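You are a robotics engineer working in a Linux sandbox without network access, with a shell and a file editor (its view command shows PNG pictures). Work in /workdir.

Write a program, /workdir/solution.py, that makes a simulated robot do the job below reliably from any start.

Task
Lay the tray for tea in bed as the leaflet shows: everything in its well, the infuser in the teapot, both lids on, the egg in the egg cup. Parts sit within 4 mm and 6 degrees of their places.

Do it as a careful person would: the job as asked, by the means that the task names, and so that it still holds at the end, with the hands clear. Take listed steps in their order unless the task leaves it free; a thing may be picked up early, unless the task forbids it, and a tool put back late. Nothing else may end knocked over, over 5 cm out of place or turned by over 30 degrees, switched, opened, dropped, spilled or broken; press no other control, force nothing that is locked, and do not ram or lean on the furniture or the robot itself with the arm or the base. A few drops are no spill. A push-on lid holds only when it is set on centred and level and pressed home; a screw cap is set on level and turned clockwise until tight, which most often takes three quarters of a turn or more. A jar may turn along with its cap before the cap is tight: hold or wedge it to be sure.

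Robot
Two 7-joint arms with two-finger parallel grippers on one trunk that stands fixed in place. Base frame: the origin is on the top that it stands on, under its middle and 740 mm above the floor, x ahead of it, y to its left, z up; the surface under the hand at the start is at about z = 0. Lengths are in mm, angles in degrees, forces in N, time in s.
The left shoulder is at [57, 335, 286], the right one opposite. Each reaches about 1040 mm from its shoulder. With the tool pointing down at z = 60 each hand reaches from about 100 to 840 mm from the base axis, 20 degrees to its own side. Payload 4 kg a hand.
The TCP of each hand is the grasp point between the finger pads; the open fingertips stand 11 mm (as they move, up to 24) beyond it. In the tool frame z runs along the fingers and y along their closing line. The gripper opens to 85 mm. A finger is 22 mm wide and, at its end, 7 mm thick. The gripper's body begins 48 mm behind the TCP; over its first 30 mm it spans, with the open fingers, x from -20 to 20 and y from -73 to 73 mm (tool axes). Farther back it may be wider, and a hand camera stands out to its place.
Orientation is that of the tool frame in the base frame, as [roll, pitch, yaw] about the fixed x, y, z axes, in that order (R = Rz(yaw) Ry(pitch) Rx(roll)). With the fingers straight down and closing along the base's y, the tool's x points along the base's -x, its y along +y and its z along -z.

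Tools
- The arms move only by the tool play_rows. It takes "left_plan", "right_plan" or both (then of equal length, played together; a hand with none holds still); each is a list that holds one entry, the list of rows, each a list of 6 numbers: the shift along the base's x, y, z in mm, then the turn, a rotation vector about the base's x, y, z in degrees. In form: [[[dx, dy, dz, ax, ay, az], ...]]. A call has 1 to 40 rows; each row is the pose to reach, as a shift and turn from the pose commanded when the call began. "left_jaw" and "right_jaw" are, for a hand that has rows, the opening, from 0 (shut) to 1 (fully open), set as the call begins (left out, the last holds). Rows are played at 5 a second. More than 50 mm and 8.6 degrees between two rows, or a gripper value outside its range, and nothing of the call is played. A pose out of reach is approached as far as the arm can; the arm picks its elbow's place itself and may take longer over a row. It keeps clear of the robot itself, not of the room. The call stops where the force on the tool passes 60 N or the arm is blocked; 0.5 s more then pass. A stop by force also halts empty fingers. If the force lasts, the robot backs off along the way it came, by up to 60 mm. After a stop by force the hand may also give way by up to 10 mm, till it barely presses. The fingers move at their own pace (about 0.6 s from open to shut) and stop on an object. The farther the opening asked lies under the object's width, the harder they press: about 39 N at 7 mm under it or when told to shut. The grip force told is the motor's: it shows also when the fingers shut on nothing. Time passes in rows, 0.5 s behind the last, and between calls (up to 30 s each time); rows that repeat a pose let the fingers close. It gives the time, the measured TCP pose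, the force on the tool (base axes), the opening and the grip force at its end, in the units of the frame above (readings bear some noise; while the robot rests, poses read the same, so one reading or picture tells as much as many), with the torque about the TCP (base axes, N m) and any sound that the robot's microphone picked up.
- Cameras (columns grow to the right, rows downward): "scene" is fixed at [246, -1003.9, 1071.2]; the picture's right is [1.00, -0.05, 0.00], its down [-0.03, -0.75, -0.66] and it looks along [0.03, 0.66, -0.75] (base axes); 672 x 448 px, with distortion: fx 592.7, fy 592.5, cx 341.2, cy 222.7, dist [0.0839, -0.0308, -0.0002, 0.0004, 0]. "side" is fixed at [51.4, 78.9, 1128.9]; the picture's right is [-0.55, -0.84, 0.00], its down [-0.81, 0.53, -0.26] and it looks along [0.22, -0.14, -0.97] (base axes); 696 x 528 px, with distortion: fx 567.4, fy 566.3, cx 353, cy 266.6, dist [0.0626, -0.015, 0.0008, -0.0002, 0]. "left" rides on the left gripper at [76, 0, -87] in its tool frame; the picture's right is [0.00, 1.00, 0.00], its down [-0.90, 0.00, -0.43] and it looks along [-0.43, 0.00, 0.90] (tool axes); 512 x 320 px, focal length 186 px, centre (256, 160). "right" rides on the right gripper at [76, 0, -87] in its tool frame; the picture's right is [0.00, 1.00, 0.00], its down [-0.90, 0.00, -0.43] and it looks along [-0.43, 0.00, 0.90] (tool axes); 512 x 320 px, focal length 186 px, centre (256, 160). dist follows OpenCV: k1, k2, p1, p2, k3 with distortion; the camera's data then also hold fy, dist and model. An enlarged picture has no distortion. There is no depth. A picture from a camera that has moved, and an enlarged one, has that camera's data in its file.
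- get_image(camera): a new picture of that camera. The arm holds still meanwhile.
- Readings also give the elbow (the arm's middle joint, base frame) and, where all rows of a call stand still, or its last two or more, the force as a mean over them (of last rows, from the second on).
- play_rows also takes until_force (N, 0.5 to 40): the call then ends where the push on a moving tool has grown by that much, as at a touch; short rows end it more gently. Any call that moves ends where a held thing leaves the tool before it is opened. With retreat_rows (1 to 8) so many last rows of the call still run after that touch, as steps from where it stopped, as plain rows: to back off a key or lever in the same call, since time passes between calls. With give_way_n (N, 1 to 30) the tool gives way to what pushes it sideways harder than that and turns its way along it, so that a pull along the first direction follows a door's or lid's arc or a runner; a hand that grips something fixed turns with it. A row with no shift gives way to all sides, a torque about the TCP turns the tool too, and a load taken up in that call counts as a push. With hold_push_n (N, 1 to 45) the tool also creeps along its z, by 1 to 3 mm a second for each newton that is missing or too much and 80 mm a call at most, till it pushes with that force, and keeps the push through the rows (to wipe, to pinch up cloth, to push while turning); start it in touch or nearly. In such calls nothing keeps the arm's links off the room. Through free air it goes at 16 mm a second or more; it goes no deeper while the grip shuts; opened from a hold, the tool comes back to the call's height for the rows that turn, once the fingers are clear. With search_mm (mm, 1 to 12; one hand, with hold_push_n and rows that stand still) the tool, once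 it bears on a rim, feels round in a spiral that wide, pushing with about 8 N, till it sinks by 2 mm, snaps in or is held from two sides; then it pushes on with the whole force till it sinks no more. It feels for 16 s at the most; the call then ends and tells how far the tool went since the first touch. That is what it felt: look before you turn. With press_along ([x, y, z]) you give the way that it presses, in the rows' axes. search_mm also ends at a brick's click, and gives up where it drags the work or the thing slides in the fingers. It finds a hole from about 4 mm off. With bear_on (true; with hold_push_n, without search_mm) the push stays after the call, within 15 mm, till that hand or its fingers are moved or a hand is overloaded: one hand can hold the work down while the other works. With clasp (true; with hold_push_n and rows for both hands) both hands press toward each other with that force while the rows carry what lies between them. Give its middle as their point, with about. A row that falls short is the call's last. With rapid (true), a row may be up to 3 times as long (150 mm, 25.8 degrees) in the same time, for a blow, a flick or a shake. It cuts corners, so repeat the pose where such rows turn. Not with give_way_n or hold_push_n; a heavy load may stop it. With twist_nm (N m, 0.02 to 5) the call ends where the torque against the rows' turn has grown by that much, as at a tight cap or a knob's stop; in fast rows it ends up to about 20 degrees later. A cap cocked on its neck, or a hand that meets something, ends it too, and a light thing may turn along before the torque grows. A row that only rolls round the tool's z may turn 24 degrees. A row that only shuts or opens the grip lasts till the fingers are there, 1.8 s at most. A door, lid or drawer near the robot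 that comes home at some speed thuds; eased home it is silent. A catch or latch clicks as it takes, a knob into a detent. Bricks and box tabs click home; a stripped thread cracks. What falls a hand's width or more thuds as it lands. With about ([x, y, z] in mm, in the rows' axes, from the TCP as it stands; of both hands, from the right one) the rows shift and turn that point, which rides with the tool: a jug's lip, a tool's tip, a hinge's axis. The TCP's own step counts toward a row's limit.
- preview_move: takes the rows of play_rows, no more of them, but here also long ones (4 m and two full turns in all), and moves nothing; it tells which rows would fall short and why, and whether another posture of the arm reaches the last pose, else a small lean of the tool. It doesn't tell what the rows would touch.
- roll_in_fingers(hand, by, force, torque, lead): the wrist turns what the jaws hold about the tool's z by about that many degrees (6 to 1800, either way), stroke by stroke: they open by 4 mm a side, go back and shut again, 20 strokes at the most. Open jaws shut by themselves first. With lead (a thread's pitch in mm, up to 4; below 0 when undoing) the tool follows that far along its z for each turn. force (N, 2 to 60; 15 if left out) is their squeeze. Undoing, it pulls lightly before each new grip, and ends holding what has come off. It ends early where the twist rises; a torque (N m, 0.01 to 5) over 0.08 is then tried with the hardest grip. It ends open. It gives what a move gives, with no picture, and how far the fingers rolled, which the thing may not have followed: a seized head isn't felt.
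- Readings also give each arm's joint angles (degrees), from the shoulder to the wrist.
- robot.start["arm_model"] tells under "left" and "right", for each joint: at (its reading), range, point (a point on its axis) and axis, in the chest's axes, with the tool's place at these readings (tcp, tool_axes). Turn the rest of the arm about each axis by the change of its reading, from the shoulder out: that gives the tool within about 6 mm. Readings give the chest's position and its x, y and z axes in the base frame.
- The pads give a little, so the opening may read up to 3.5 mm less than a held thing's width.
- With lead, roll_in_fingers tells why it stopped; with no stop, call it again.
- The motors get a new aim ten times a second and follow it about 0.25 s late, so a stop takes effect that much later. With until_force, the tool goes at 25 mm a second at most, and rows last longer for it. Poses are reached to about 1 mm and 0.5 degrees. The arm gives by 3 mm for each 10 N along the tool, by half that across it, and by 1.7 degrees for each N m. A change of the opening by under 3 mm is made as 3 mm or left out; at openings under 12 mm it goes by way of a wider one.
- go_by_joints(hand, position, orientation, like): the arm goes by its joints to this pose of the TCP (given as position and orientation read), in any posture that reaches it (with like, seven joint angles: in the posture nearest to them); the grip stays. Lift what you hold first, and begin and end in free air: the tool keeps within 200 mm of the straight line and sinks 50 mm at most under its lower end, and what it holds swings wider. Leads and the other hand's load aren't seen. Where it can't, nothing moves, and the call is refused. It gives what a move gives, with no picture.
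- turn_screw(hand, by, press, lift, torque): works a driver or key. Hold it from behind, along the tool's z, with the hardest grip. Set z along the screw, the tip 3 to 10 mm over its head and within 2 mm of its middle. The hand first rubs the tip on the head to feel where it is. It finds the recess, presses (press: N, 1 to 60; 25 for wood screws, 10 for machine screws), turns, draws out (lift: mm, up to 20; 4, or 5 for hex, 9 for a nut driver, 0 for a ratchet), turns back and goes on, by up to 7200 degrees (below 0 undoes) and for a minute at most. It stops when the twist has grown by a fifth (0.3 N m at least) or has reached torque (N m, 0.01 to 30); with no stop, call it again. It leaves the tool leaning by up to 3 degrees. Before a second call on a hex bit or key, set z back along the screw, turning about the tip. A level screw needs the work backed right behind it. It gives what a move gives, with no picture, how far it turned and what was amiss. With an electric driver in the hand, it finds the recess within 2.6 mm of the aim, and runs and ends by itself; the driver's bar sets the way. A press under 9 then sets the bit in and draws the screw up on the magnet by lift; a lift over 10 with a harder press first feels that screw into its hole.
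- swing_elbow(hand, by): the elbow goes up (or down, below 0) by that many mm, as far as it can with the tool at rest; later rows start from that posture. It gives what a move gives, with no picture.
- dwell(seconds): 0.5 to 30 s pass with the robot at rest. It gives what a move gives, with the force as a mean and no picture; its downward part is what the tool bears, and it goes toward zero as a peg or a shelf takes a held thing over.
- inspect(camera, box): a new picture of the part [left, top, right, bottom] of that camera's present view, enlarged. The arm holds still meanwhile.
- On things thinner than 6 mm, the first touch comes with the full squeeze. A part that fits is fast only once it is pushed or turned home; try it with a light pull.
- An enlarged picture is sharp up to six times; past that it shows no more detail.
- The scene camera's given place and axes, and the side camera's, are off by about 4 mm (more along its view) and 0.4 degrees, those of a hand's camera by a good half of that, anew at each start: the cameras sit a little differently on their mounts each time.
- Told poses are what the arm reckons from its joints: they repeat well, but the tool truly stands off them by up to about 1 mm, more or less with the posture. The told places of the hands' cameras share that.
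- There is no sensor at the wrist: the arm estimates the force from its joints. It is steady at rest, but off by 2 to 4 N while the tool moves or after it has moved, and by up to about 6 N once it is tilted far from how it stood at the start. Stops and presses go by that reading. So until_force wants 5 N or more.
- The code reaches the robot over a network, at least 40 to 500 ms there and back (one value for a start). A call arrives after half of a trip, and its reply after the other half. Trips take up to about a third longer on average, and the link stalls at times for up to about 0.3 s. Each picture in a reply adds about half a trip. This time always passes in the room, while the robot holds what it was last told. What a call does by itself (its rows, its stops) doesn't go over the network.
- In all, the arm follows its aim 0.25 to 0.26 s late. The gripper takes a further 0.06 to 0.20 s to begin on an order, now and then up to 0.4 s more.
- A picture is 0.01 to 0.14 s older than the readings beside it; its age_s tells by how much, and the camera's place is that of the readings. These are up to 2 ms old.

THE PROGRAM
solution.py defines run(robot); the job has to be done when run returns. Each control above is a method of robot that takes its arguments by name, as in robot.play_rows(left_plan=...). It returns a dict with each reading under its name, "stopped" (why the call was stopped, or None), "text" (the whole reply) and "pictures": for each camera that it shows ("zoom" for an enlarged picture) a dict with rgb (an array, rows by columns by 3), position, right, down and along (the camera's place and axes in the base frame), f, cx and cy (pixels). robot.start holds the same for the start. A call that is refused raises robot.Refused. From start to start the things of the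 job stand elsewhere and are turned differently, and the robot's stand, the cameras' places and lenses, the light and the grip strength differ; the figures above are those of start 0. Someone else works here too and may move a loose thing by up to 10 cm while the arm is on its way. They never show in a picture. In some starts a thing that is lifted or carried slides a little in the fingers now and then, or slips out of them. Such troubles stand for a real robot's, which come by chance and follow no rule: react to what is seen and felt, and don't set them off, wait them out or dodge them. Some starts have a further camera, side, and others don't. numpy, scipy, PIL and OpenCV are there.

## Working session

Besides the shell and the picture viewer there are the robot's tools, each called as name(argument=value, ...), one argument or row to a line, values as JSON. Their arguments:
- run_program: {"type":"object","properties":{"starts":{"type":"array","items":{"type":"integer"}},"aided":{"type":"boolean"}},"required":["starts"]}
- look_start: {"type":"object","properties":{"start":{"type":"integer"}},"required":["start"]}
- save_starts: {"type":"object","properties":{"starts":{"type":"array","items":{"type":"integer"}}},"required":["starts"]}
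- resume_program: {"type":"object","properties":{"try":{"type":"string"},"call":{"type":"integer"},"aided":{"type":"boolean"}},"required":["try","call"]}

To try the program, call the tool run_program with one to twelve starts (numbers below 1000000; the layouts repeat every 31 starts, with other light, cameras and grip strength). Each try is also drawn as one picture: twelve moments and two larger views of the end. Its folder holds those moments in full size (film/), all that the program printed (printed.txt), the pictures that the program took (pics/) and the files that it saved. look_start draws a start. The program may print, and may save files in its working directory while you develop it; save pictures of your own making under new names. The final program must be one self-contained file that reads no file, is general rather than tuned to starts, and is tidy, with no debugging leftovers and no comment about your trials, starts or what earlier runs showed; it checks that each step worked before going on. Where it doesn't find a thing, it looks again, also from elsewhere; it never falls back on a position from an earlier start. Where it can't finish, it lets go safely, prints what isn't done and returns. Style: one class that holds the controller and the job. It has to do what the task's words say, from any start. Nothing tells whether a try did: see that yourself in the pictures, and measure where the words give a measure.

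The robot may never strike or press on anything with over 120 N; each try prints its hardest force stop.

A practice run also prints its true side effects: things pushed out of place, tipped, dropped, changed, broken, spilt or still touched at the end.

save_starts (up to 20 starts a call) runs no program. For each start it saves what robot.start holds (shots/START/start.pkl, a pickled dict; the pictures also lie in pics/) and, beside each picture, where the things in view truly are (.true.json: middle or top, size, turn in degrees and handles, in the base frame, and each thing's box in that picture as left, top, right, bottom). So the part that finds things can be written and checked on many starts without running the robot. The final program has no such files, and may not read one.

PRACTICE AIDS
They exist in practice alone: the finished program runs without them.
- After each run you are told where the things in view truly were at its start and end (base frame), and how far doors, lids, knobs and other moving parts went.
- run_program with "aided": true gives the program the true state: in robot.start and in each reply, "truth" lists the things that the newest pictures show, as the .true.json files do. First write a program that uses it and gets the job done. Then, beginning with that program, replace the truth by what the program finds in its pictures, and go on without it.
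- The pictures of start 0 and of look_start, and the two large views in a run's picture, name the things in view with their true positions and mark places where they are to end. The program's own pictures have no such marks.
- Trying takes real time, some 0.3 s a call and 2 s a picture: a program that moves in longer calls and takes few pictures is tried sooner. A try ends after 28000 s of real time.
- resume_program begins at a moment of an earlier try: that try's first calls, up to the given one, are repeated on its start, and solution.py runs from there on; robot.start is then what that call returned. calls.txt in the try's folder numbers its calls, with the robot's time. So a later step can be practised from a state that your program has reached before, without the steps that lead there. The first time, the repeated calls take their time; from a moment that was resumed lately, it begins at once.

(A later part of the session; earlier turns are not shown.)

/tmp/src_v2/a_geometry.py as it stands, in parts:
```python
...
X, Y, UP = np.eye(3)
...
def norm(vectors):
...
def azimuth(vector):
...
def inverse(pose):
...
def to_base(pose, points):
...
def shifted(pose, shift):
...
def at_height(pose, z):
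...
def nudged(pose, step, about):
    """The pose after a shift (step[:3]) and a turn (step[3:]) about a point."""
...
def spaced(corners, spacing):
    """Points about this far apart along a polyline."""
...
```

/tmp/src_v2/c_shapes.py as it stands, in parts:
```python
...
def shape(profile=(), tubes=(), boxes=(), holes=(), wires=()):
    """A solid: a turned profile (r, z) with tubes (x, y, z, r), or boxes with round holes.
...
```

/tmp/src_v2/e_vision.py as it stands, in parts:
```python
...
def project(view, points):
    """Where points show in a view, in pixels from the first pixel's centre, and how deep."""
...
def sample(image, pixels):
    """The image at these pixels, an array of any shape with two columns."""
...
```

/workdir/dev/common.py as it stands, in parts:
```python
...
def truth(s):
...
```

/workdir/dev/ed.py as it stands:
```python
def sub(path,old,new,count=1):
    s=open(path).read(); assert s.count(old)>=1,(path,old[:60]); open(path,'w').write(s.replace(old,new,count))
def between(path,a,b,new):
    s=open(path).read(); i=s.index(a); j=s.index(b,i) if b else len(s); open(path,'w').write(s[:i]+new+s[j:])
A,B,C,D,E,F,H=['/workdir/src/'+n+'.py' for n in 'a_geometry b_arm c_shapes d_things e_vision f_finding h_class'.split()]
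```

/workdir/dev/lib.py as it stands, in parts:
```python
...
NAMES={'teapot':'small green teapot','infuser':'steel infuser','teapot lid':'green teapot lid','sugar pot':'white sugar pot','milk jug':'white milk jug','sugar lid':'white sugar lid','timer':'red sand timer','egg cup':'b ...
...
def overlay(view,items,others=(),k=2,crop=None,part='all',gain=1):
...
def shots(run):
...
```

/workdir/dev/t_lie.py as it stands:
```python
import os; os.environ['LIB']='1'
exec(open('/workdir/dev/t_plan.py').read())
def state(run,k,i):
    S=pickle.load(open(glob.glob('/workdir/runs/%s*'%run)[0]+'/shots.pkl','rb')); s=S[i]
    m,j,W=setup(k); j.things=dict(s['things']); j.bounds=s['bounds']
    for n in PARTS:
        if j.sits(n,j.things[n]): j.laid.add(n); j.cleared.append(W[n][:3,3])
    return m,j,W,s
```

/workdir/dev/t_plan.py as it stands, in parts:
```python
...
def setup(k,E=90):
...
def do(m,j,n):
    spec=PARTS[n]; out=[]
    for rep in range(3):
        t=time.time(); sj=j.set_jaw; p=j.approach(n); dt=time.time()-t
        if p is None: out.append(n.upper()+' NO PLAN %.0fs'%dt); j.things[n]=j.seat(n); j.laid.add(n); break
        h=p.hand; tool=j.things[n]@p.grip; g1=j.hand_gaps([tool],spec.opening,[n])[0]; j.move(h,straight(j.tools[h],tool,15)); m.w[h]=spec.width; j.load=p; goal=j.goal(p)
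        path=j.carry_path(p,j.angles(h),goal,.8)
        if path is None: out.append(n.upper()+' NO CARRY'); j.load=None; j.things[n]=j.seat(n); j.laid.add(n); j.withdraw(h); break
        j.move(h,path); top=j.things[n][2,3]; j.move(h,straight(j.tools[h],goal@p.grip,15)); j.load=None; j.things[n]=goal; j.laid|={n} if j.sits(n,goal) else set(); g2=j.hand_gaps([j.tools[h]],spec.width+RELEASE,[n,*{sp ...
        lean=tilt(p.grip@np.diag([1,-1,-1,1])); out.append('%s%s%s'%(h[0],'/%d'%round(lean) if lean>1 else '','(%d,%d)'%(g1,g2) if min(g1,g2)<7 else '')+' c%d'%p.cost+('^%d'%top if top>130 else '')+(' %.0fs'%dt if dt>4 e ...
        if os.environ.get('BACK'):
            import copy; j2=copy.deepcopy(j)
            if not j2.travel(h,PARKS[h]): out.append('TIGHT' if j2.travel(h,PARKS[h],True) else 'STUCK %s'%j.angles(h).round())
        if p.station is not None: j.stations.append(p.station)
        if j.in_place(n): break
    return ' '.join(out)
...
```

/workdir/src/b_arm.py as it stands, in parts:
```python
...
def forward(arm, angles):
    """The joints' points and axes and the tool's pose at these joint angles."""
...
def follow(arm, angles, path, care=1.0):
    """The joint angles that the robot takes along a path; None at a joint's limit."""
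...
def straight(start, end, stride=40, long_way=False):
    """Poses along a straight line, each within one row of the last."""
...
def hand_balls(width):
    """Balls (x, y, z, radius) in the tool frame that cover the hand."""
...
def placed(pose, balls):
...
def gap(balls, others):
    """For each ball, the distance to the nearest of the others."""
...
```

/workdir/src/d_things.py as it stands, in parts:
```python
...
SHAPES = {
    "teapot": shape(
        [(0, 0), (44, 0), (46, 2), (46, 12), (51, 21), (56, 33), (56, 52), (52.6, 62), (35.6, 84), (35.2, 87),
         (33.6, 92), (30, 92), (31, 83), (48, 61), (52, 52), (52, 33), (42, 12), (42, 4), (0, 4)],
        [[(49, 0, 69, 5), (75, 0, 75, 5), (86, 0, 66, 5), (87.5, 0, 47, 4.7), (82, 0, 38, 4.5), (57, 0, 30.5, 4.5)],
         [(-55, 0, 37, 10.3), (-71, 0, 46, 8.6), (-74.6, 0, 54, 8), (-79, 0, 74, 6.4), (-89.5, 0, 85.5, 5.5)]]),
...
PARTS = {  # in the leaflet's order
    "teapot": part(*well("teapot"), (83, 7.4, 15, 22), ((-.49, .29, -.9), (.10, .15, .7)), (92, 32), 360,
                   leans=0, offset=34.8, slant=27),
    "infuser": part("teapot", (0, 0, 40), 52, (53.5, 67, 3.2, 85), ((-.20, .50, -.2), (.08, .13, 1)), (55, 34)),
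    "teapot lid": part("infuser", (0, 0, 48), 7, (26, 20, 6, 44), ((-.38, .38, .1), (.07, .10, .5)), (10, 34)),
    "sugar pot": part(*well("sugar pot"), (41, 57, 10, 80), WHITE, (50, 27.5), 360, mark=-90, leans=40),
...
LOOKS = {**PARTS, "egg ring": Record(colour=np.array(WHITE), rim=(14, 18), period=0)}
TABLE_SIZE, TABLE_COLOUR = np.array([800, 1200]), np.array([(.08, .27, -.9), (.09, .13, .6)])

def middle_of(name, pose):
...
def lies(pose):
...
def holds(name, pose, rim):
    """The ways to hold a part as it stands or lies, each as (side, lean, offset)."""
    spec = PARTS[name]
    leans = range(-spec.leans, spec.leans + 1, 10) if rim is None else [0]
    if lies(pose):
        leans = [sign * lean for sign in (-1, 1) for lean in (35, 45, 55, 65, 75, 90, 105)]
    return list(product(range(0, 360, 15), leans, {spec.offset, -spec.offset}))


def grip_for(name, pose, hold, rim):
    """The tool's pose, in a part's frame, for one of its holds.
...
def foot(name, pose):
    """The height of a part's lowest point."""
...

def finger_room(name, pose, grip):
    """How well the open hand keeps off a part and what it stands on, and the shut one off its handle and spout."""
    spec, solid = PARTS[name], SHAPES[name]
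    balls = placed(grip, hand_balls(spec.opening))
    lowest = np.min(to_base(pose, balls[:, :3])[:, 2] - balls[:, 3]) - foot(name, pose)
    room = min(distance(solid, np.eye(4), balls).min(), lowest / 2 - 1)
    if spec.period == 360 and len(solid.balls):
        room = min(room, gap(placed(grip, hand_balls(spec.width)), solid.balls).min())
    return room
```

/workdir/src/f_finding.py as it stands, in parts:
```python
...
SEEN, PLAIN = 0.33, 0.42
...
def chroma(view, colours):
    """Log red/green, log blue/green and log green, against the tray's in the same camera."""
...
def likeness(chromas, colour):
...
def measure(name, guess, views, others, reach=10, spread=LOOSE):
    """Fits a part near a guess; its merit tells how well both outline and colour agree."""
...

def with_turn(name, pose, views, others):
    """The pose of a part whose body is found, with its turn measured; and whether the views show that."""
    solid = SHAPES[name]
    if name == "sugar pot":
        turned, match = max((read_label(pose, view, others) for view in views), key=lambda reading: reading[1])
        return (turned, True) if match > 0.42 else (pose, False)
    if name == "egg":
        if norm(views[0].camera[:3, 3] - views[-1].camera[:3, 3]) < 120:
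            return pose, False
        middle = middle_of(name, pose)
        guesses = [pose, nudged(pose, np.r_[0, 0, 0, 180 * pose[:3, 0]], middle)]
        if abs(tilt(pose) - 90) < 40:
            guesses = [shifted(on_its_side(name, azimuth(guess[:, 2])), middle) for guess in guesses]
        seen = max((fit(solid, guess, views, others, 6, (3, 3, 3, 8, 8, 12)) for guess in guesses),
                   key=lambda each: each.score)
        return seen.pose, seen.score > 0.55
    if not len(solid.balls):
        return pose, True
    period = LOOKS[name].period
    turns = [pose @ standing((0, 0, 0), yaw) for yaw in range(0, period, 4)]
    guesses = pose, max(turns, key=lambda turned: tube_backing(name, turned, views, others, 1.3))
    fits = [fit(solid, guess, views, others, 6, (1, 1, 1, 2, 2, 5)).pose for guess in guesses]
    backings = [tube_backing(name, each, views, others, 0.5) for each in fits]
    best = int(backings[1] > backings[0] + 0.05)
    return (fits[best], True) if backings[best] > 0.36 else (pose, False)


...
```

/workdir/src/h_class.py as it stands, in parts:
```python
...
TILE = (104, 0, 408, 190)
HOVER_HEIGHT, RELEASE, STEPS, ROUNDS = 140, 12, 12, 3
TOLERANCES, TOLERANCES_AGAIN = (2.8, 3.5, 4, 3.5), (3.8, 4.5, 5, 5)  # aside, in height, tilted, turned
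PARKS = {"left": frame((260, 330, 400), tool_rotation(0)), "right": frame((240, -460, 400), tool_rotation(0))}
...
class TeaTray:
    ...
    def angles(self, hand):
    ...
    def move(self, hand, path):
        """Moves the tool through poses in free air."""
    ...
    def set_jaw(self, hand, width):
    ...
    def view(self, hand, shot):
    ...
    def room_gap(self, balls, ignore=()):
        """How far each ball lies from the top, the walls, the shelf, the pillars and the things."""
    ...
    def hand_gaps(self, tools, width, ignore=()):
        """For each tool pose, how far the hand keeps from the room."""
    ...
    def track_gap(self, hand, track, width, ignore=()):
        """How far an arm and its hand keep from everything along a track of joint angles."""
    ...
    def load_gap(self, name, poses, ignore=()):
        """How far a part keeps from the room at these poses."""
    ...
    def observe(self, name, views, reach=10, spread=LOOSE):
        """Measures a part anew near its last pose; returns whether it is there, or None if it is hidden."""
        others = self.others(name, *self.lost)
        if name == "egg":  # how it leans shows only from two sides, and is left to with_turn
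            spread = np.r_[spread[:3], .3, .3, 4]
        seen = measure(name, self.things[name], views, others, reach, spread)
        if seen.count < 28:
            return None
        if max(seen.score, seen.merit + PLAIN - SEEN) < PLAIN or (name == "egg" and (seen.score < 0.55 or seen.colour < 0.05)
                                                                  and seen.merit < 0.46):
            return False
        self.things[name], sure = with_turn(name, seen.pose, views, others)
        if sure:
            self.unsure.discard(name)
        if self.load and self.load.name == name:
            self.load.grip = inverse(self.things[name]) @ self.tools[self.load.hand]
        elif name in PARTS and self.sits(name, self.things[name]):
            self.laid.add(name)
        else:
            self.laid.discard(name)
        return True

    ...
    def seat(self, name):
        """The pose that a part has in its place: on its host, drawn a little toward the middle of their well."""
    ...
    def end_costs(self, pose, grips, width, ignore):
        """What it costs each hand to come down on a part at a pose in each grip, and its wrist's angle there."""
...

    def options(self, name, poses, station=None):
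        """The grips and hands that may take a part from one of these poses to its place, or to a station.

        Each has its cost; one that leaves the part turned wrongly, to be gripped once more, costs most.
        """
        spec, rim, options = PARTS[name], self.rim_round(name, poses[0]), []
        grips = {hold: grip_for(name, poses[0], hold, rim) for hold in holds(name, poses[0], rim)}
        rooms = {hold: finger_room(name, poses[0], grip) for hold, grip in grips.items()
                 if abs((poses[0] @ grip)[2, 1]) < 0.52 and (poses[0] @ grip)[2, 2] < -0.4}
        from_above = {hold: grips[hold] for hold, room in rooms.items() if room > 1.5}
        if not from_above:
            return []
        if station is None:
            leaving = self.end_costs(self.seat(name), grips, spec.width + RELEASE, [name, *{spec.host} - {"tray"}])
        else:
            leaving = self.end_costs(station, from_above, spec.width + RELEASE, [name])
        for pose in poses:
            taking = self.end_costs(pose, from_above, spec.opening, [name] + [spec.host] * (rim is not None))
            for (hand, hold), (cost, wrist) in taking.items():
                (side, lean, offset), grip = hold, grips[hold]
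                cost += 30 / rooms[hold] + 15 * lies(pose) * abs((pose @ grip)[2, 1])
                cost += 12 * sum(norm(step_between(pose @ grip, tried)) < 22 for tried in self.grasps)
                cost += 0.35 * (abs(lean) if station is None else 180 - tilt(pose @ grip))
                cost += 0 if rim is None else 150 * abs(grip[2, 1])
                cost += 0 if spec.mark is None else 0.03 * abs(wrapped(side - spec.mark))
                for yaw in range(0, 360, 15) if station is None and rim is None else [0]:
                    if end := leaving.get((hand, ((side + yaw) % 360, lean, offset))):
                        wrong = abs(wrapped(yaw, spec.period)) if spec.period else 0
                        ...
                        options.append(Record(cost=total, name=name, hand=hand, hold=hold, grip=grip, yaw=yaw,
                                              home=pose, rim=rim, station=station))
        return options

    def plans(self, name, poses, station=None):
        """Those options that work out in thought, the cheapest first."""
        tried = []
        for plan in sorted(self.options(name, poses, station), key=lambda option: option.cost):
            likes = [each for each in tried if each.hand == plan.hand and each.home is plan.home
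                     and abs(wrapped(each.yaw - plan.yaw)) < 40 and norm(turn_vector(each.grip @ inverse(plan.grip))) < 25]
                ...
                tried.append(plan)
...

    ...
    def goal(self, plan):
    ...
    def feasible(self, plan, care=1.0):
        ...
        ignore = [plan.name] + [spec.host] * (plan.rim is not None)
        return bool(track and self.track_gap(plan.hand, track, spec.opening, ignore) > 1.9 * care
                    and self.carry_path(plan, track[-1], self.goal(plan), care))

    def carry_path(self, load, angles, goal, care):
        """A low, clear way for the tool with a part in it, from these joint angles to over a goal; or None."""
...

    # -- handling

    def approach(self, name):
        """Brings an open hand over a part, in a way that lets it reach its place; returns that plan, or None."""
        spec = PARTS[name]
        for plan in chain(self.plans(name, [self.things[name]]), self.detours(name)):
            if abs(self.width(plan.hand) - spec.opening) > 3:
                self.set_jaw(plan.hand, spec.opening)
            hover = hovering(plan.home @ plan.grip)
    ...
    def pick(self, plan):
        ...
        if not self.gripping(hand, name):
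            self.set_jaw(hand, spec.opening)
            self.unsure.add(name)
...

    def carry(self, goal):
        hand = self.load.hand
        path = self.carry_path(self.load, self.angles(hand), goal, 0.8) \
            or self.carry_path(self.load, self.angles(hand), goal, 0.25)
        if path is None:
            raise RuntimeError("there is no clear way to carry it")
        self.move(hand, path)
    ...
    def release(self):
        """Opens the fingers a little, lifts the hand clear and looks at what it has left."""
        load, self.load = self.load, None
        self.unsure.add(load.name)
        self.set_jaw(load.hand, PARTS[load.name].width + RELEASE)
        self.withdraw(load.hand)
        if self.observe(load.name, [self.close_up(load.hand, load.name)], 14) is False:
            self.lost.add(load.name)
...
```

```bash
cd /workdir && for s in 19 22 24 26; do echo == $s; grep -E "^[a-zA-Z]|spot|MOVED" runs/028_start$s/log.txt | sed 's/np.str_//g; s/lost .* \[\] //' | cut -c1-150 | uniq -c | awk '!seen[$0]++' | cut -c5- | head -40; done
```

```text
== 19
  1 DROPS {('sugar lid'): 0.02132339477161449, ('egg cup'): 0.619583676447762, ('cup'): 0.42624859269138327, ('teapot lid'): 0.8236666976140425, ('egg'): 
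  1       spot ['teapot', 'infuser'] True [([389.0, -277.0, 54.0], 0)]
  1 lay('teapot lid',): DROPPED at [359.  47. 107.]
  1 lay('sugar lid',): DROPPED at [291. 377.  82.]
  1 lay('timer',): it stands otherwise than planned
  1 lay('timer',): DROPPED at [242. 236.  54.]
  1       spot ['timer'] True [([294.0, 291.0, 47.0], 0)]
  1 lay('egg cup',): DROPPED at [247.  15. 120.]
  1       spot ['egg cup'] True [([262.0, 31.0, 37.0], 0)]
  1 lay('egg',): DROPPED at [248.  14. 120.]
  1       spot ['egg'] True [([280.0, 89.0, 33.0], 98)]
  1 lay('egg',): no grasp takes it to its place
  1       ! #362 MOVED timer [245.0, 101.0, 45.0] -> [230.0, 74.0, 30.0] tilt 78
  1       ! #362 MOVED egg [280.0, 89.0, 33.0] -> [268.0, 66.0, 34.0] tilt 98
  1 lay('cup',): DROPPED at [255.  28. 120.]
  3       spot ['cup'] False [([288.0, 119.0, 57.0], 46)]
  1 lay('cup',): it wasn't found
  1 lay('timer',): the timer isn't where it was
  3       spot ['timer'] False [([230.0, 74.0, 30.0], 78)]
  1 lay('timer',): it wasn't found
  1 lay('egg',): the egg isn't where it was
  3       spot ['egg'] False [([268.0, 66.0, 34.0], 98)]
  1 lay('egg',): it wasn't found
  1 Not done, or not seen to be: timer, egg, cup
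  1 end 1396.1 cpu 334
  1 TRUE teapot 1.4/0/0, infuser 1.5/0/0, teapot lid 1.5/0/0, sugar pot 1.0/0/0, milk jug 0.0/0/0, sugar lid 1.1/0/0, timer 34.5/22/78 BAD, egg cup 1.1/-0
== 22
  1 DROPS {('milk jug'): 0.37693746098387304, ('sugar lid'): 0.9229118952142099, ('egg cup'): 0.12742269462659706, ('teapot lid'): 0.7087375075503385, ('e
  1       spot ['teapot', 'infuser'] True [([389.0, -226.0, 54.0], 0)]
  1 lay('infuser',): DROPPED at [ 208. -235.   85.]
  1       spot ['infuser'] True [([283.0, -231.0, 38.0], 82)]
  1 lay('teapot lid',): DROPPED at [368.  99. 124.]
  1       spot ['teapot lid'] True [([239.0, 18.0, 33.0], 12)]
  1 lay('milk jug',): DROPPED at [ 427. -200.   85.]
  1       spot ['milk jug'] True [([406.0, -348.0, 28.0], 91)]
  1       spot ['milk jug'] True [([389.0, -218.0, 30.0], 90)]
  1 lay('sugar lid',): DROPPED at [390. -95.  63.]
  1 withdraw('left',): the left arm was stopped: stopped in row 3 (left hand): the held thing left the tool; the commanded pose is now the measured one
  1 lay('timer',): it stands otherwise than planned
  1 lay('egg cup',): DROPPED at [304. 428. 100.]
  1 lay('egg',): DROPPED at [342. 300. 120.]
  3       spot ['egg'] False [([396.0, 363.0, 32.0], 98)]
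  1 lay('egg',): it wasn't found
  1       ! #434 MOVED egg [397.0, 363.0, 32.0] -> [287.0, -60.0, 224.0] tilt 97
  1       ! #437 MOVED egg [287.0, -60.0, 224.0] -> [286.0, -60.0, 43.0] tilt 98
  1       ! #440 MOVED egg [286.0, -60.0, 43.0] -> [286.0, -60.0, 30.0] tilt 98
  3       spot ['egg'] False [([286.0, -59.0, 30.0], 98)]
  1 Not done, or not seen to be: egg
  1 end 962.3 cpu 165
  1 TRUE teapot 0.2/1/0, infuser 3.0/0/0, teapot lid 1.1/-0/0, sugar pot 1.1/1/0, milk jug 1.7/1/0, sugar lid 0.8/0/0, timer 0.8/0/0, egg cup 1.1/-0/0, eg
== 24
  1 DROPS {('infuser'): 0.7433206414585511, ('teapot lid'): 0.2235543638560048, ('egg cup'): 0.8811582968402373, ('milk jug'): 0.24182562855524425, ('cup'
  1       spot ['teapot', 'infuser'] True [([396.0, -341.0, 54.0], 0)]
  1 lay('infuser',): DROPPED at [362.  -0. 105.]
  1 lay('teapot lid',): DROPPED at [ 278. -345.   96.]
  1       spot ['teapot lid'] True [([269.0, -432.0, 24.0], 0)]
  1 lay('milk jug',): DROPPED at [ 469. -261.   85.]
  1       spot ['milk jug'] True [([541.0, -344.0, 22.0], 90)]
  1 lay('milk jug',): no grasp takes it to its place
  1 lay('sugar lid',): DROPPED at [236. 151.  57.]
  1       spot ['sugar lid'] True [([237.0, 184.0, 24.0], 0)]
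  1 lay('egg cup',): DROPPED at [250. -31.  35.]
  1 lay('cup',): DROPPED at [ 264. -149.   21.]
  1 Not done, or not seen to be: milk jug
  1 end 603.9 cpu 111
  1 TRUE teapot 1.2/1/0, infuser 0.5/-0/0, teapot lid 1.4/-0/0, sugar pot 1.4/-1/0, milk jug 260.8/-13/90 BAD, sugar lid 1.7/-0/0, timer 1.5/0/0, egg cup 
== 26
  1 DROPS {('teapot lid'): 0.12013843178824313, ('sugar pot'): 0.1570642901905669, ('teapot'): 0.10580707812712997, ('timer'): 0.887508251949715, ('infuse
  1       spot ['teapot', 'infuser'] True [([389.0, -326.0, 54.0], 0)]
  1 lay('teapot',): DROPPED at [ 390. -278.   55.]
  1       spot ['teapot'] True [([369.0, -341.0, 54.0], 0)]
  1 lay('infuser',): DROPPED at [ 198. -374.   85.]
  3       spot ['infuser'] False [([132.0, -372.0, 30.0], 82)]
  1 lay('infuser',): it wasn't found
  1       ! #158 MOVED sugar pot [490.0, -518.0, 25.0] -> [445.0, -545.0, 25.0] tilt 0
  1 lay('sugar pot',): the sugar pot isn't where it was
  1       spot ['sugar pot'] True [([445.0, -545.0, 25.0], 0)]
  1 lay('sugar pot',): DROPPED at [ 385. -450.   54.]
  1       spot ['sugar pot'] True [([477.0, -593.0, 29.0], 90)]
  1 lay('timer',): DROPPED at [247.  49.  19.]
  1 withdraw('left',): the left arm was stopped: stopped in row 3 (left hand): the held thing left the tool; the commanded pose is now the measured one
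  1 lay('egg',): the egg isn't where it was
  1       ! #475 MOVED egg cup [248.0, -35.0, 29.0] -> [245.0, -37.0, 29.0] tilt 0
  1       ! #475 MOVED timer [248.0, 52.0, 45.0] -> [246.0, 84.0, 39.0] tilt 61
  1 lay('cup',): DROPPED at [279. -89. 119.]
  1       spot ['cup'] False [([273.0, 12.0, 73.0], 59)]
  1       spot ['cup'] True [([273.0, 12.0, 73.0], 59)]
  1 lay('cup',): the cup isn't where it was
  3       spot ['cup'] False [([273.0, 12.0, 73.0], 59)]
  1 lay('cup',): it wasn't found
 12 lay('timer',): it can't be seen well enough
  3 lay('egg',): the egg isn't where it was
  1       spot ['egg'] True [([248.0, -34.0, 53.0], 19)]
  2       spot ['egg'] False [([248.0, -34.0, 53.0], 19)]
  2 lay('egg',): the egg isn't where it was
  5 lay('egg',): the egg isn't where it was
  1       ! #1440 MOVED cup [271.0, 11.0, 71.0] -> [269.0, 12.0, 68.0] tilt 57
  1       ! #1440 MOVED egg [248.0, -36.0, 53.0] -> [246.0, -33.0, 53.0] tilt 20
  1       ! #1443 MOVED cup [268.0, 12.0, 68.0] -> [264.0, 13.0, 71.0] tilt 54
  1       ! #1444 MOVED cup [264.0, 13.0, 71.0] -> [269.0, 9.0, 70.0] tilt 57
  1       ! #1444 MOVED timer [242.0, 84.0, 40.0] -> [237.0, 83.0, 38.0] tilt 63
  1       ! #1447 MOVED egg [350.0, -337.0, 29.0] -> [342.0, -335.0, 27.0] tilt 98
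  3       spot ['cup'] False [([269.0, 9.0, 70.0], 57)]
  1 Not done, or not seen to be: infuser, teapot lid, timer, egg, cup
  1 end 3362.5 cpu 841
  1 TRUE teapot 1.0/0/0, infuser 435.4/-0/82 BAD, teapot lid 563.1/-0/0 BAD, sugar pot 0.0/-1/0, milk jug 0.0/0/0, sugar lid 1.1/-0/0, timer 35.2/21/63 BA
```

```bash
cd /workdir && awk '/lay egg$/{f=1} f' runs/028_start26/log.txt | head -64 | cut -c1-160; sed -n '470,476p' runs/028_start26/calls.txt
```

```text
  694 #399 p163 lay egg
  694 #399 p163 study egg
        p163 egg ok s0.85 c0.79 n73 tilt 0.2 [192.3 377.3  -0.8] ERR [ 0.2 -0.8 -0.8] yaw -0.0 ttilt 0 ?
        p164 egg ok s0.84 c0.74 n145 tilt 0.6 [192.3 377.6  -1. ] ERR [ 0.2 -0.6 -1. ] yaw -0.0 ttilt 0 
  706 #404 p165 pick egg left (0, -30, 0) yaw 15
        p166 egg ok s0.87 c0.59 n75 tilt 0.5 [192.7 377.5  -0.7] ERR [ 0.7 -0.7 -0.7] yaw 0.0 ttilt 0 
        p167 egg ok s0.75 c0.38 n75 tilt 0.4 [192.7 377.2  -0.5] ERR [ 0.7 -0.9 -0.5] yaw -0.0 ttilt 0 
        p168 egg ok s0.74 c0.29 n71 tilt 0.4 [192.2 377.4  -0.6] ERR [ 0.2 -0.8 -0.6] yaw 0.0 ttilt 0 
      jaw left 35 41.6 18.4 lean 30
  714 #412 p169 carry 
  718 #413 p169 put 
        p170 egg ok s0.68 c0.24 n54 tilt 0.1 off [-0.2  0.1 58.6 14.9] ERR [-0.2  0.2 -0.7] yaw -0.0 ttilt 1 
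        p170 egg cup ok s0.73 c0.55 n204 tilt 0.1 off [ 0.3 -0.5  0.4 29.9] ERR [ 0.3 -1.5 -0.9] yaw -0.0 ttilt 0 
        p172 egg ok s0.76 c0.22 n54 tilt 0.1 off [ 0.1  0.4 30.8 15. ] ERR [-0.5  0.3 -1.6] yaw -0.0 ttilt 1 
        p172 egg cup ok s0.67 c0.45 n188 tilt 0.2 off [ 0.9 -0.9  0.6 30. ] ERR [ 0.3 -1.8 -1. ] yaw 0.0 ttilt 0 
      ! #419 stopped in row 14 (left hand): the force on the tool changed by as much as was asked; the  
        p173 egg ok s0.81 c0.26 n41 tilt 0.1 off [ 0.1 -0.7 11.2 15. ] ERR [-1.   0.2 -0.3] yaw 0.0 ttilt 1 
  724 #420 p174 release 
        p174 egg ok s0.53 c0.47 n61 tilt 0.1 off [ 5.7 -5.7 12.5 15. ] ERR [  1.1 -10.1  11.9] yaw 0.0 ttilt 22 ?
  727 #423 p175 lay egg
  727 #423 p175 study egg
        p175 egg ok s0.54 c0.72 n65 tilt 0.2 off [-7.4 -6.4 14.1 15. ] ERR [-11.7  -7.4  13.5] yaw 0.0 ttilt 22 ?
        p176 egg UNSEEN s0.42 c0.70 n105 tilt 0.2 off [-7.4 -6.4 14.1 15. ] ERR [-11.7  -7.4  13.5] yaw 0.0 ttilt 22 ?
lay('egg',): the egg isn't where it was
  732 #428 p177 recover 
  732 #428 p177 lay egg
  732 #428 p177 search egg
  737 #434 p180 study egg
        p180 egg ok s0.53 c0.75 n48 tilt 14.1 off [-0.2 -0.7  3.5 19.8] ERR [-4.5 -3.5  2.8] yaw -0.0 ttilt 22 ?
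        p181 egg ok s0.55 c0.69 n92 tilt 19.9 off [ 1.8  2.6 -1.4 25.5] ERR [-0.3 -1.8 -0.8] yaw -0.0 ttilt 22 
  745 #440 p182 pick egg left (210, 0, 0) yaw 0 RIM
        p183 egg ok s0.86 c0.74 n64 tilt 19.9 off [ 1.2  3.1 -0.8 27.1] ERR [-0.7 -1.1 -0.3] yaw 0.0 ttilt 22 
        p184 egg ok s0.85 c0.89 n59 tilt 19.9 off [ 1.   3.4 -0.8 27.7] ERR [-0.7 -0.8 -0.3] yaw 0.0 ttilt 22 
        p185 egg ok s0.75 c0.85 n50 tilt 19.8 off [ 1.   3.3 -1.1 27. ] ERR [-0.7 -0.9 -0.6] yaw -0.0 ttilt 22 
      jaw left 35 39.9 17.7 lean 0
  752 #448 p186 carry 
  754 #449 p186 put 
        p187 egg ok s0.81 c0.68 n49 tilt 0.3 off [ 0.9  1.1 58.7 27.5] ERR [ 0.4 -0.2 -0.8] yaw -0.0 ttilt 2 
        p187 egg cup ok s0.69 c0.64 n198 tilt 0.1 off [ 0.8 -0.1  0.5 29.9] ERR [-0.9 -1.3 -0.8] yaw 0.0 ttilt 0 
        p189 egg ok s0.81 c0.71 n49 tilt 0.5 off [-0.2  0.5 30.7 27.4] ERR [-0.5 -0.5 -0.7] yaw -0.0 ttilt 2 
        p189 egg cup ok s0.71 c0.52 n158 tilt 0.2 off [ 1.  -0.   0.1 29.9] ERR [-0.9 -1.3 -1. ] yaw -0.0 ttilt 0 
      ! #455 stopped in row 17 (left hand): the force on the tool changed by as much as was asked; the  
        p190 egg HIDDEN s0.78 c0.59 n24 tilt 0.2 off [ 0.3 -0.3  2.7 27.4] ERR [-0.4 -0.3 -0.8] yaw -0.0 ttilt 2 
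  760 #456 p191 release 
        p191 egg ok s0.83 c0.91 n44 tilt 0.3 off [-0.2 -1.1  0.6 27.4] ERR [-1.2 -0.8  0.1] yaw -0.0 ttilt 3 ?
  763 #459 p192 lay egg
  763 #459 p192 study egg
        p192 egg ok s0.78 c0.85 n40 tilt 0.4 off [-0.  -1.5  0.3 27.4] ERR [-1.3 -1.2 -0.2] yaw 0.0 ttilt 3 ?
        p193 egg ok s0.74 c0.76 n84 tilt 1.7 off [ 0.2 -1.  -0.3 27.5] ERR [-0.8 -0.9 -0.7] yaw -0.0 ttilt 3 
  766 #463 p194 lay cup
  772 #465 p194 pick cup left (90, 0, -40.2) yaw 0
        p195 cup ok s0.71 c0.62 n272 tilt 0.0 [389.8 264.    8.6] ERR [-0.2 -0.5  0.6] yaw -0.1 ttilt 0 
        p196 cup ok s0.70 c0.61 n250 tilt 0.1 [389.6 263.9   8.5] ERR [-0.4 -0.6  0.5] yaw -0.1 ttilt 0 
        p197 cup ok s0.68 c0.65 n227 tilt 0.0 [389.8 264.    8.6] ERR [-0.3 -0.5  0.6] yaw -0.2 ttilt 0 
      jaw left 0 6.1 30.5 lean 0
  779 #473 p198 carry 
      ! #475 MOVED egg cup [248.0, -35.0, 29.0] -> [245.0, -37.0, 29.0] tilt 0
      ! #475 MOVED timer [248.0, 52.0, 45.0] -> [246.0, 84.0, 39.0] tilt 61
lay('cup',): DROPPED at [279. -89. 119.]
  785 #476 p198 recover 
      jaw left 0 0.0 24.9 lean 0
  786 #477 p198 lay cup
  786 #477 p198 search cup
      spot ['cup'] False lost {'infuser', 'cup'} [] [([273.0, 12.0, 73.0], 59)]
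470 775.2 s inspect
471 777.9 s play_rows
472 777.9 s inspect
473 779.4 s play_rows
474 782.9 s play_rows
475 784.1 s play_rows
476 785.2 s play_rows
```

```bash
cd /workdir && cat > /tmp/t1.py <<'E'
exec(open('/workdir/dev/t_lie.py').read())
for run,k,i,n in (('028_start24',24,-1,'milk jug'),):
    m,j,W,s=state(run,k,i); p=j.things[n]; spec=PARTS[n]; print(n,p,azimuth(p[:,2]),j.bounds,j.things['leaflet'][:3,3])
    grips={h:grip_for(n,p,h,None) for h in holds(n,p,None)}
    rooms={h:finger_room(n,p,g) for h,g in grips.items() if abs((p@g)[2,1])<.52 and (p@g)[2,2]<-.4}
    print(sorted([(round(float(r),1),h,round(j.hand_gaps([p@grips[h]],spec.opening,[n])[0])) for h,r in rooms.items()])[::-1][:16])
E
python /tmp/t1.py
```

```text
milk jug [[  -0.1    -0.21    0.97  508.77]
 [  -0.37   -0.9    -0.23 -329.18]
 [   0.92   -0.39    0.01   26.25]
 [   0.      0.      0.      1.  ]] -13.44862989191006 namespace(far=np.float64(736.0), left=np.float64(532.0), right=np.float64(-668.0)) [582.29 -23.76   0.48]
[(0.8, (345, -35, 0), -123), (0.4, (330, -90, 0), -45), (0.4, (150, 90, 0), -45), (-0.1, (345, -45, 0), -93), (-0.1, (165, 45, 0), -93), (-0.3, (165, 35, 0), -123), (-0.4, (330, -75, 0), -22), (-0.4, (150, 75, 0), -22), (-0.5, (330, -105, 0), -19), (-0.5, (150, 105, 0), -19), (-0.6, (345, -105, 0), 11), (-0.6, (165, 105, 0), 11), (-0.9, (330, -65, 0), -31), (-0.9, (150, 65, 0), -31), (-1.1, (345, -75, 0), 8), (-1.1, (165, 75, 0), 11)]
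```

```bash
cd /workdir && grep -h "timer ok" runs/025_start2/log.txt runs/025_start7/log.txt runs/028_start19/log.txt | grep -E "tilt (8|9)[0-9]" | cut -c1-110 | awk '{print $1}' | tr '\n' ' '; cat > /tmp/t2.py <<'E'
exec(open('/workdir/dev/lib.py').read())
import re
ims=[]; name='timer'
for run in('025_start2','025_start7','028_start19'):
    get,N=shots(run); idx=[int(m[1]) for l in open('/workdir/runs/'+run+'/log.txt') if (m:=re.match(r'\s+p(\d+) timer ok.* tilt (8|9)\d',l))]
    for i in idx[:3]:
        v=get(i); P=get(i+1).things[name]
        ch=[chroma(v,sample(v.image,project(v,to_base(P,np.array([(x,y,z) for x in(-3,3) for y in (-3,3) for z in zs])))[0])) for zs in((18,22,26),(60,56,52))]
        print(run,i,[np.median(c,axis=0) for c in ch],[c[:,1].max().round(2) for c in ch],v.truth[NAMES[name]]['tilt'])
        ims.append(cv2.resize(overlay(v,[(SHAPES[name],P)],k=2,crop=20,part='body'),(200,200)))
cv2.imwrite('/tmp/o.png',np.hstack(ims))
E
python /tmp/t2.py
```

```text
p106 p152 p158 p102 p149 p154 025_start2 106 [array([ 0.03,  0.38, -0.49], dtype=float32), array([ 0.46,  0.54, -0.96], dtype=float32)] [np.float32(0.4), np.float32(0.61)] 92
025_start2 152 [array([ 0.45,  0.38, -1.06], dtype=float32), array([ 0.37,  0.39, -0.74], dtype=float32)] [np.float32(0.41), np.float32(0.62)] 92
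025_start2 158 [array([ 0.44,  0.38, -1.13], dtype=float32), array([ 0.39,  0.54, -1.01], dtype=float32)] [np.float32(0.41), np.float32(0.58)] 92
025_start7 102 [array([ 0.63,  0.4 , -1.24], dtype=float32), array([ 0.4 ,  0.41, -1.28], dtype=float32)] [np.float32(0.63), np.float32(0.47)] 90
025_start7 149 [array([ 0.46,  0.5 , -1.02], dtype=float32), array([ 0.48,  0.34, -1.65], dtype=float32)] [np.float32(0.65), np.float32(0.39)] 90
025_start7 154 [array([ 0.53,  0.5 , -1.05], dtype=float32), array([ 0.48,  0.34, -1.65], dtype=float32)] [np.float32(0.61), np.float32(0.4)] 90
```

View /tmp/o.png

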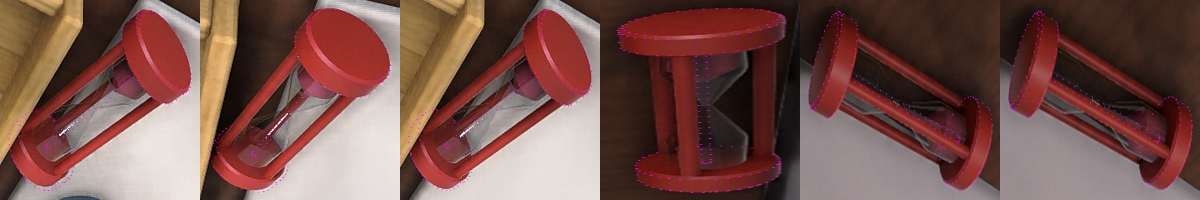

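```bash
cd /workdir && python - <<'E'
exec(open('/workdir/dev/ed.py').read())
# timer's sand
sub(F,'def with_turn(','''def sand_down(pose, views):
    """The pose of a timer, turned end for end if need be so that its sand is in the lower bulb."""
    bulb = np.array(list(product((-5, 0, 5), (-5, 0, 5), (14, 18, 22, 26))))
    ends = pose, nudged(pose, np.r_[0, 0, 0, 180 * pose[:3, 0]], middle_of("timer", pose))
    return max(ends, key=lambda end: sum(
        likeness(chroma(view, sample(view.image, project(view, to_base(end, bulb))[0])), SAND).sum() for view in views))


def far_apart(views):
    return norm(views[0].camera[:3, 3] - views[-1].camera[:3, 3]) > 120


def with_turn(''')
sub(F,'''        if norm(views[0].camera[:3, 3] - views[-1].camera[:3, 3]) < 120:
''','''        if not far_apart(views):
''')
sub(F,'''    period = LOOKS[name].period
    turns''','''    if name == "timer" and lies(pose) and far_apart(views):
        pose = sand_down(pose, views)
    period = LOOKS[name].period
    turns''')
sub(F,'''    return (fits[best], True) if backings[best] > 0.36 else (pose, False)''','''    return (fits[best], not lies(pose) or far_apart(views)) if backings[best] > 0.36 else (pose, False)''')
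sub(D,'TABLE_SIZE, TABLE_COLOUR =','SAND = np.array([(.45, .63, -1), (.25, .07, 1)])\nTABLE_SIZE, TABLE_COLOUR =')
# egg
between(H,'        if name == "egg":  # how it leans','        self.things[name], sure =','''        if name == "egg" and not far_apart(views):  # how it leans shows only from two sides
            spread = np.r_[spread[:3], .3, .3, 4]
        seen = measure(name, self.things[name], views, others, reach, spread)
        if seen.count < 28:
            return None
        if seen.merit < SEEN and (seen.score < PLAIN or (name == "egg" and (seen.score < 0.55 or seen.colour < 0.05))):
            return False
''')
sub(H,'''        load, self.load = self.load, None
        self.unsure.add(load.name)
''','''        load, self.load = self.load, None
        self.unsure.add(load.name)
        if norm((self.things[load.name] - self.goal(load))[:3, 3]) < 15:
            self.things[load.name] = at_height(self.things[load.name], self.goal(load)[2, 3])
''')
# openings
sub(D,'def finger_room(name, pose, grip):','def finger_room(name, pose, grip, opening):')
sub(D,'hand_balls(spec.opening))','hand_balls(opening))')
sub(D,'solid.balls).min())\n    return room','solid.balls).min() + 3 * lies(pose))\n    return room')
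sub(H,'def options(self, name, poses, station=None):','def options(self, name, poses, station, opening):')
sub(H,'finger_room(name, poses[0], grip) for','finger_room(name, poses[0], grip, opening) for')
sub(H,'self.end_costs(pose, from_above, spec.opening,','self.end_costs(pose, from_above, opening,')
sub(H,'home=pose, rim=rim, station=station))','home=pose, rim=rim, station=station, opening=opening))')
sub(H,'''        tried = []
        for plan in sorted(self.options(name, poses, station), key=lambda option: option.cost):
''','''        spec, tried = PARTS[name], []
        options = self.options(name, poses, station, spec.opening)
        if len(poses) == 1 and (not options or lies(poses[0])):
            options += self.options(name, poses, station, int(spec.width) + 10)
        for plan in sorted(options, key=lambda option: option.cost):
''')
sub(H,'track, spec.opening, ignore) > 1.9','track, plan.opening, ignore) > 1.9')
sub(H,'''        spec = PARTS[name]
        for plan in chain(''','''        for plan in chain(''')
sub(H,'''- spec.opening) > 3:
                self.set_jaw(plan.hand, spec.opening)''','''- plan.opening) > 3:
                self.set_jaw(plan.hand, plan.opening)''')
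sub(H,'self.set_jaw(hand, spec.opening)','self.set_jaw(hand, plan.opening)')
# routes
between(H,'    def carry_path','    # -- handling','''    def byways(self, name, start, end):
        """The corners of a few short ways for a part that lead round the other parts and not over them."""
        cells = np.stack(np.meshgrid(np.arange(0, 750, 10), np.arange(-800, 700, 10), indexing="ij"), axis=-1)
        spots = np.c_[cells.reshape(-1, 2), np.zeros((cells.size // 2, 2))]
        plan_view = np.vstack([placed(pose, SHAPES[each].skin[::2]) for each, pose in self.things.items()
                               if each in PARTS and each != name]) * (1, 1, 0, 1)
        room, hand = gap(spots, plan_view) - SHAPES[name].high[0], spots + (0, 0, 200, 105)
        cramped = np.minimum(self.room_gap(hand), gap(hand, np.vstack([arm.pillar for arm in self.arms.values()]))) < 0
        tolls = (1 + 8 * np.clip(1 - room / 25, 0, 1) + 20 * cramped).reshape(cells.shape[:2])
        points = np.vstack([start[:2], end[:2], cells[12:60:3, ::4].reshape(-1, 2)])
        points = points[np.abs(points[:, 1] - (start[1] + end[1]) / 2) < abs(start[1] - end[1]) / 2 + 100]
        legs = points - points[:, None]
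        passed = np.int32((points[:, None, None] + legs[:, :, None] * np.linspace(.03, .97, 16)[:, None] - cells[0, 0]) / 10 + .5)
        costs = norm(legs) * tolls[tuple(np.moveaxis(np.clip(passed, 0, np.array(tolls.shape) - 1), -1, 0))].mean(axis=2)
        totals, ways = costs[0][:, None] + costs + costs[1], []
        for pair in np.transpose(np.unravel_index(np.argsort(totals, axis=None)[:1500], totals.shape)):
            if len(ways) < 5 and totals[tuple(pair)] < 0.9 * costs[0, 1] and all(
                    norm(points[pair] - way).max() > 55 for way in ways):
                ways.append(points[pair])
        return ways

    def carry_path(self, load, angles, goal, care, ways=None):
        """A low, clear way for the tool with a part in it, from these joint angles to over a goal; or None.

        It leads past the corners of one of the ways, if any are given, or else nearly straight.
        """
        name, spec, arm = load.name, PARTS[load.name], self.arms[load.hand]
        start, end, to_part = forward(arm, angles)[2], goal @ load.grip, inverse(load.grip)
        feet = [foot(name, tool @ to_part) for tool in (start, end)]
        first, last = (middle_of(name, tool @ to_part)[:2] for tool in (start, end))
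        if len(SHAPES[name].balls) and self.room_gap(placed(goal, SHAPES[name].balls), [name]).min() < 3 * care - 3:
            return None
        if ways is None:
            choices = product((16, 2 + 5 * care), CARRY_HEIGHTS, [[(first + last) / 2 + (x, 0)] for x in (0, -80, 80)])
        else:
            choices = product([12], CARRY_HEIGHTS[:2], ways)
        for (margin, height, corners), long_way in product(choices, (False, True)):
            up = shifted(start, UP * max(height - feet[0], 18))
            over = shifted(end, UP * max(height - feet[1], spec.sink + 22))
            corners = np.pad([first, *corners, last], ((0, 0), (0, 1)))
            length = norm(np.diff(corners, axis=0)).sum()
            line = straight(up, over, 36 * norm(over[:3, 3] - up[:3, 3]) / max(length, 1) + 0.01, long_way)
            across = [shifted(tool, (point - middle_of(name, tool @ to_part)) * (1, 1, 0))
                      for tool, point in zip(line, spaced(corners, max(length, 1e-6) / len(line))[1:])]
            across = [pose for pair in zip([up] + across, across) for pose in straight(*pair, 45)]
            between = [pose for pair in zip([up] + across, across) for pose in straight(*pair, 20)]
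            if self.load_gap(name, [tool @ to_part for tool in [up] + between]) < margin:
                continue
            lift = straight(start, up, 20)
            track = follow(arm, angles, lift + between + straight(over, end, 15), care)
            if track is None:
                continue
            carrying, lowering = track[len(lift) - 1:len(lift + between)], track[len(lift + between):]
            if self.track_gap(load.hand, carrying, int(spec.width), [name]) > 0.7 * margin and self.track_gap(
                    load.hand, lowering, int(spec.width + RELEASE), [name, *{spec.host} - {"tray"}]) > 4 * care - 2:
                return lift + across
        return None

''')
between(H,'    def carry(self, goal):','        if path is None:','''    def carry(self, goal):
        load, hand = self.load, self.load.hand
        ways = self.byways(load.name, middle_of(load.name, self.things[load.name]), middle_of(load.name, goal))
        path = (self.carry_path(load, self.angles(hand), goal, 0.8, ways) or self.carry_path(load, self.angles(hand), goal, 0.8)
                or self.carry_path(load, self.angles(hand), goal, 0.25))
''')
sub(H,'HOVER_HEIGHT, RELEASE, STEPS, ROUNDS = 140, 12, 12, 3\n','HOVER_HEIGHT, CARRY_HEIGHTS = 140, (55, 85, 120, 160, 200)\nRELEASE, STEPS, ROUNDS = 12, 12, 3\n')
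# mock planner: use the real carry, report exposure
s=open('dev/t_plan.py').read()
s=s.replace("""        path=j.carry_path(p,j.angles(h),goal,.8)
""","""        t1=time.time(); ways=j.byways(n,middle_of(n,j.things[n]),middle_of(n,goal)); path=j.carry_path(p,j.angles(h),goal,.8,ways); t1=time.time()-t1; tag='W' if path else 'x' if ways else ''; path=path or j.carry_path(p,j.angles(h),goal,.8)
        if path:
            PV=np.vstack([placed(q,SHAPES[e].skin) for e,q in j.things.items() if e in PARTS and e!=n and norm((q-goal)[:2,3])>15])*(1,1,0,1); pts=np.array([np.r_[middle_of(n,q@inverse(p.grip))[:2],0,SHAPES[n].high[0]] for q in path]); ex=int((gap(pts,PV)<-5).sum()); tag+=str(ex or '')+('!%.0fs'%t1 if t1>2 else ''); PATHS.append((n,pts,PV))
""").replace("spec.opening","p.opening").replace("' c%d'%p.cost+","tag+").replace("def do(","PATHS=[]\ndef do(")
open('dev/t_plan.py','w').write(s)
E
python dev/t_plan.py 19 22 24 26
```

```text
19 90 r/27W rW r/10 r rW l/10W lW lW lx1 lx5 | t 176 cpu 12
22 90 r/27 lW r/10 rW rW l/20W lW lx2 lx3 lx6 | t 188 cpu 11
24 90 r/27 rW r/10 r r/20W rW lW lW l/10W lx6 | t 182 cpu 11
26 90 r/27 r/20W rW rW rW rW l/10W lW l/30W lW | t 178 cpu 10
```

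```bash
cd /workdir && cat > /tmp/t1.py <<'E'
import os; os.environ['LIB']='1'
exec(open('/workdir/dev/t_plan.py').read())
for k,n in((19,'cup'),(22,'egg'),(22,'egg cup')):
    m,j,W=setup(k)
    for e in list(PARTS)[:list(PARTS).index(n)]: j.things[e]=j.seat(e); j.laid.add(e)
    p=j.approach(n); h=p.hand; j.move(h,straight(j.tools[h],j.things[n]@p.grip,15)); j.load=p; goal=j.goal(p)
    ways=j.byways(n,middle_of(n,j.things[n]),middle_of(n,goal)); print(k,n,p.hold,[w.tolist() for w in ways])
    lg,tg,fo=j.load_gap,j.track_gap,follow
    def a(*x): r=lg(*x); print('L%.0f'%r,end=' '); return r
    def b(*x): r=tg(*x); print('T%.0f'%r,end=' '); return r
    def c(*x): r=fo(*x); print('F' if r is None else '',end=' '); return r
    j.load_gap,j.track_gap,follow=a,b,c
    j.carry_path(p,j.angles(h),goal,.8,ways); print(); follow=fo
E
python /tmp/t1.py
```

```text
19 cup (60, 0, -40.2) [[[150.0, 160.0], [180.0, -200.0]], [[150.0, 160.0], [180.0, -80.0]], [[150.0, 160.0], [150.0, 0.0]], [[510.0, 80.0], [480.0, -120.0]], [[240.0, 360.0], [120.0, 0.0]]]
L11 L0 L2 L14 F L3 L1 L-6 L-6 L-27 L-23 L14 F L-1 L20 F L20 F L3 L1 L5 L5 L-27 L-23 
22 egg (105, 0, 0) [[[360.0, 480.0], [120.0, 120.0]], [[300.0, 480.0], [150.0, 120.0]], [[390.0, 560.0], [120.0, 120.0]], [[270.0, 440.0], [120.0, 40.0]], [[240.0, 480.0], [180.0, 40.0]]]
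L22 F L22 F L22 F L22 F L22 F L22 F L9 L11 L22 F L22 F L31 F L30 F L31 F L30 F L30 F L30 F L6 L9 L31 F L30 F 
22 egg cup (255, 0, 0) [[[150.0, 160.0], [210.0, 40.0]], [[150.0, 160.0], [150.0, 80.0]], [[270.0, 360.0], [120.0, 120.0]], [[210.0, 240.0], [120.0, 120.0]], [[330.0, 440.0], [120.0, 120.0]]]
L21 F L21 F L21 F L21 F L21 F L21 F L19 F L19 F L21 F L21 F L35 F L35 F L35 F L35 F L32 F L33 F L32 F L33 F L32 F L33 F 
```

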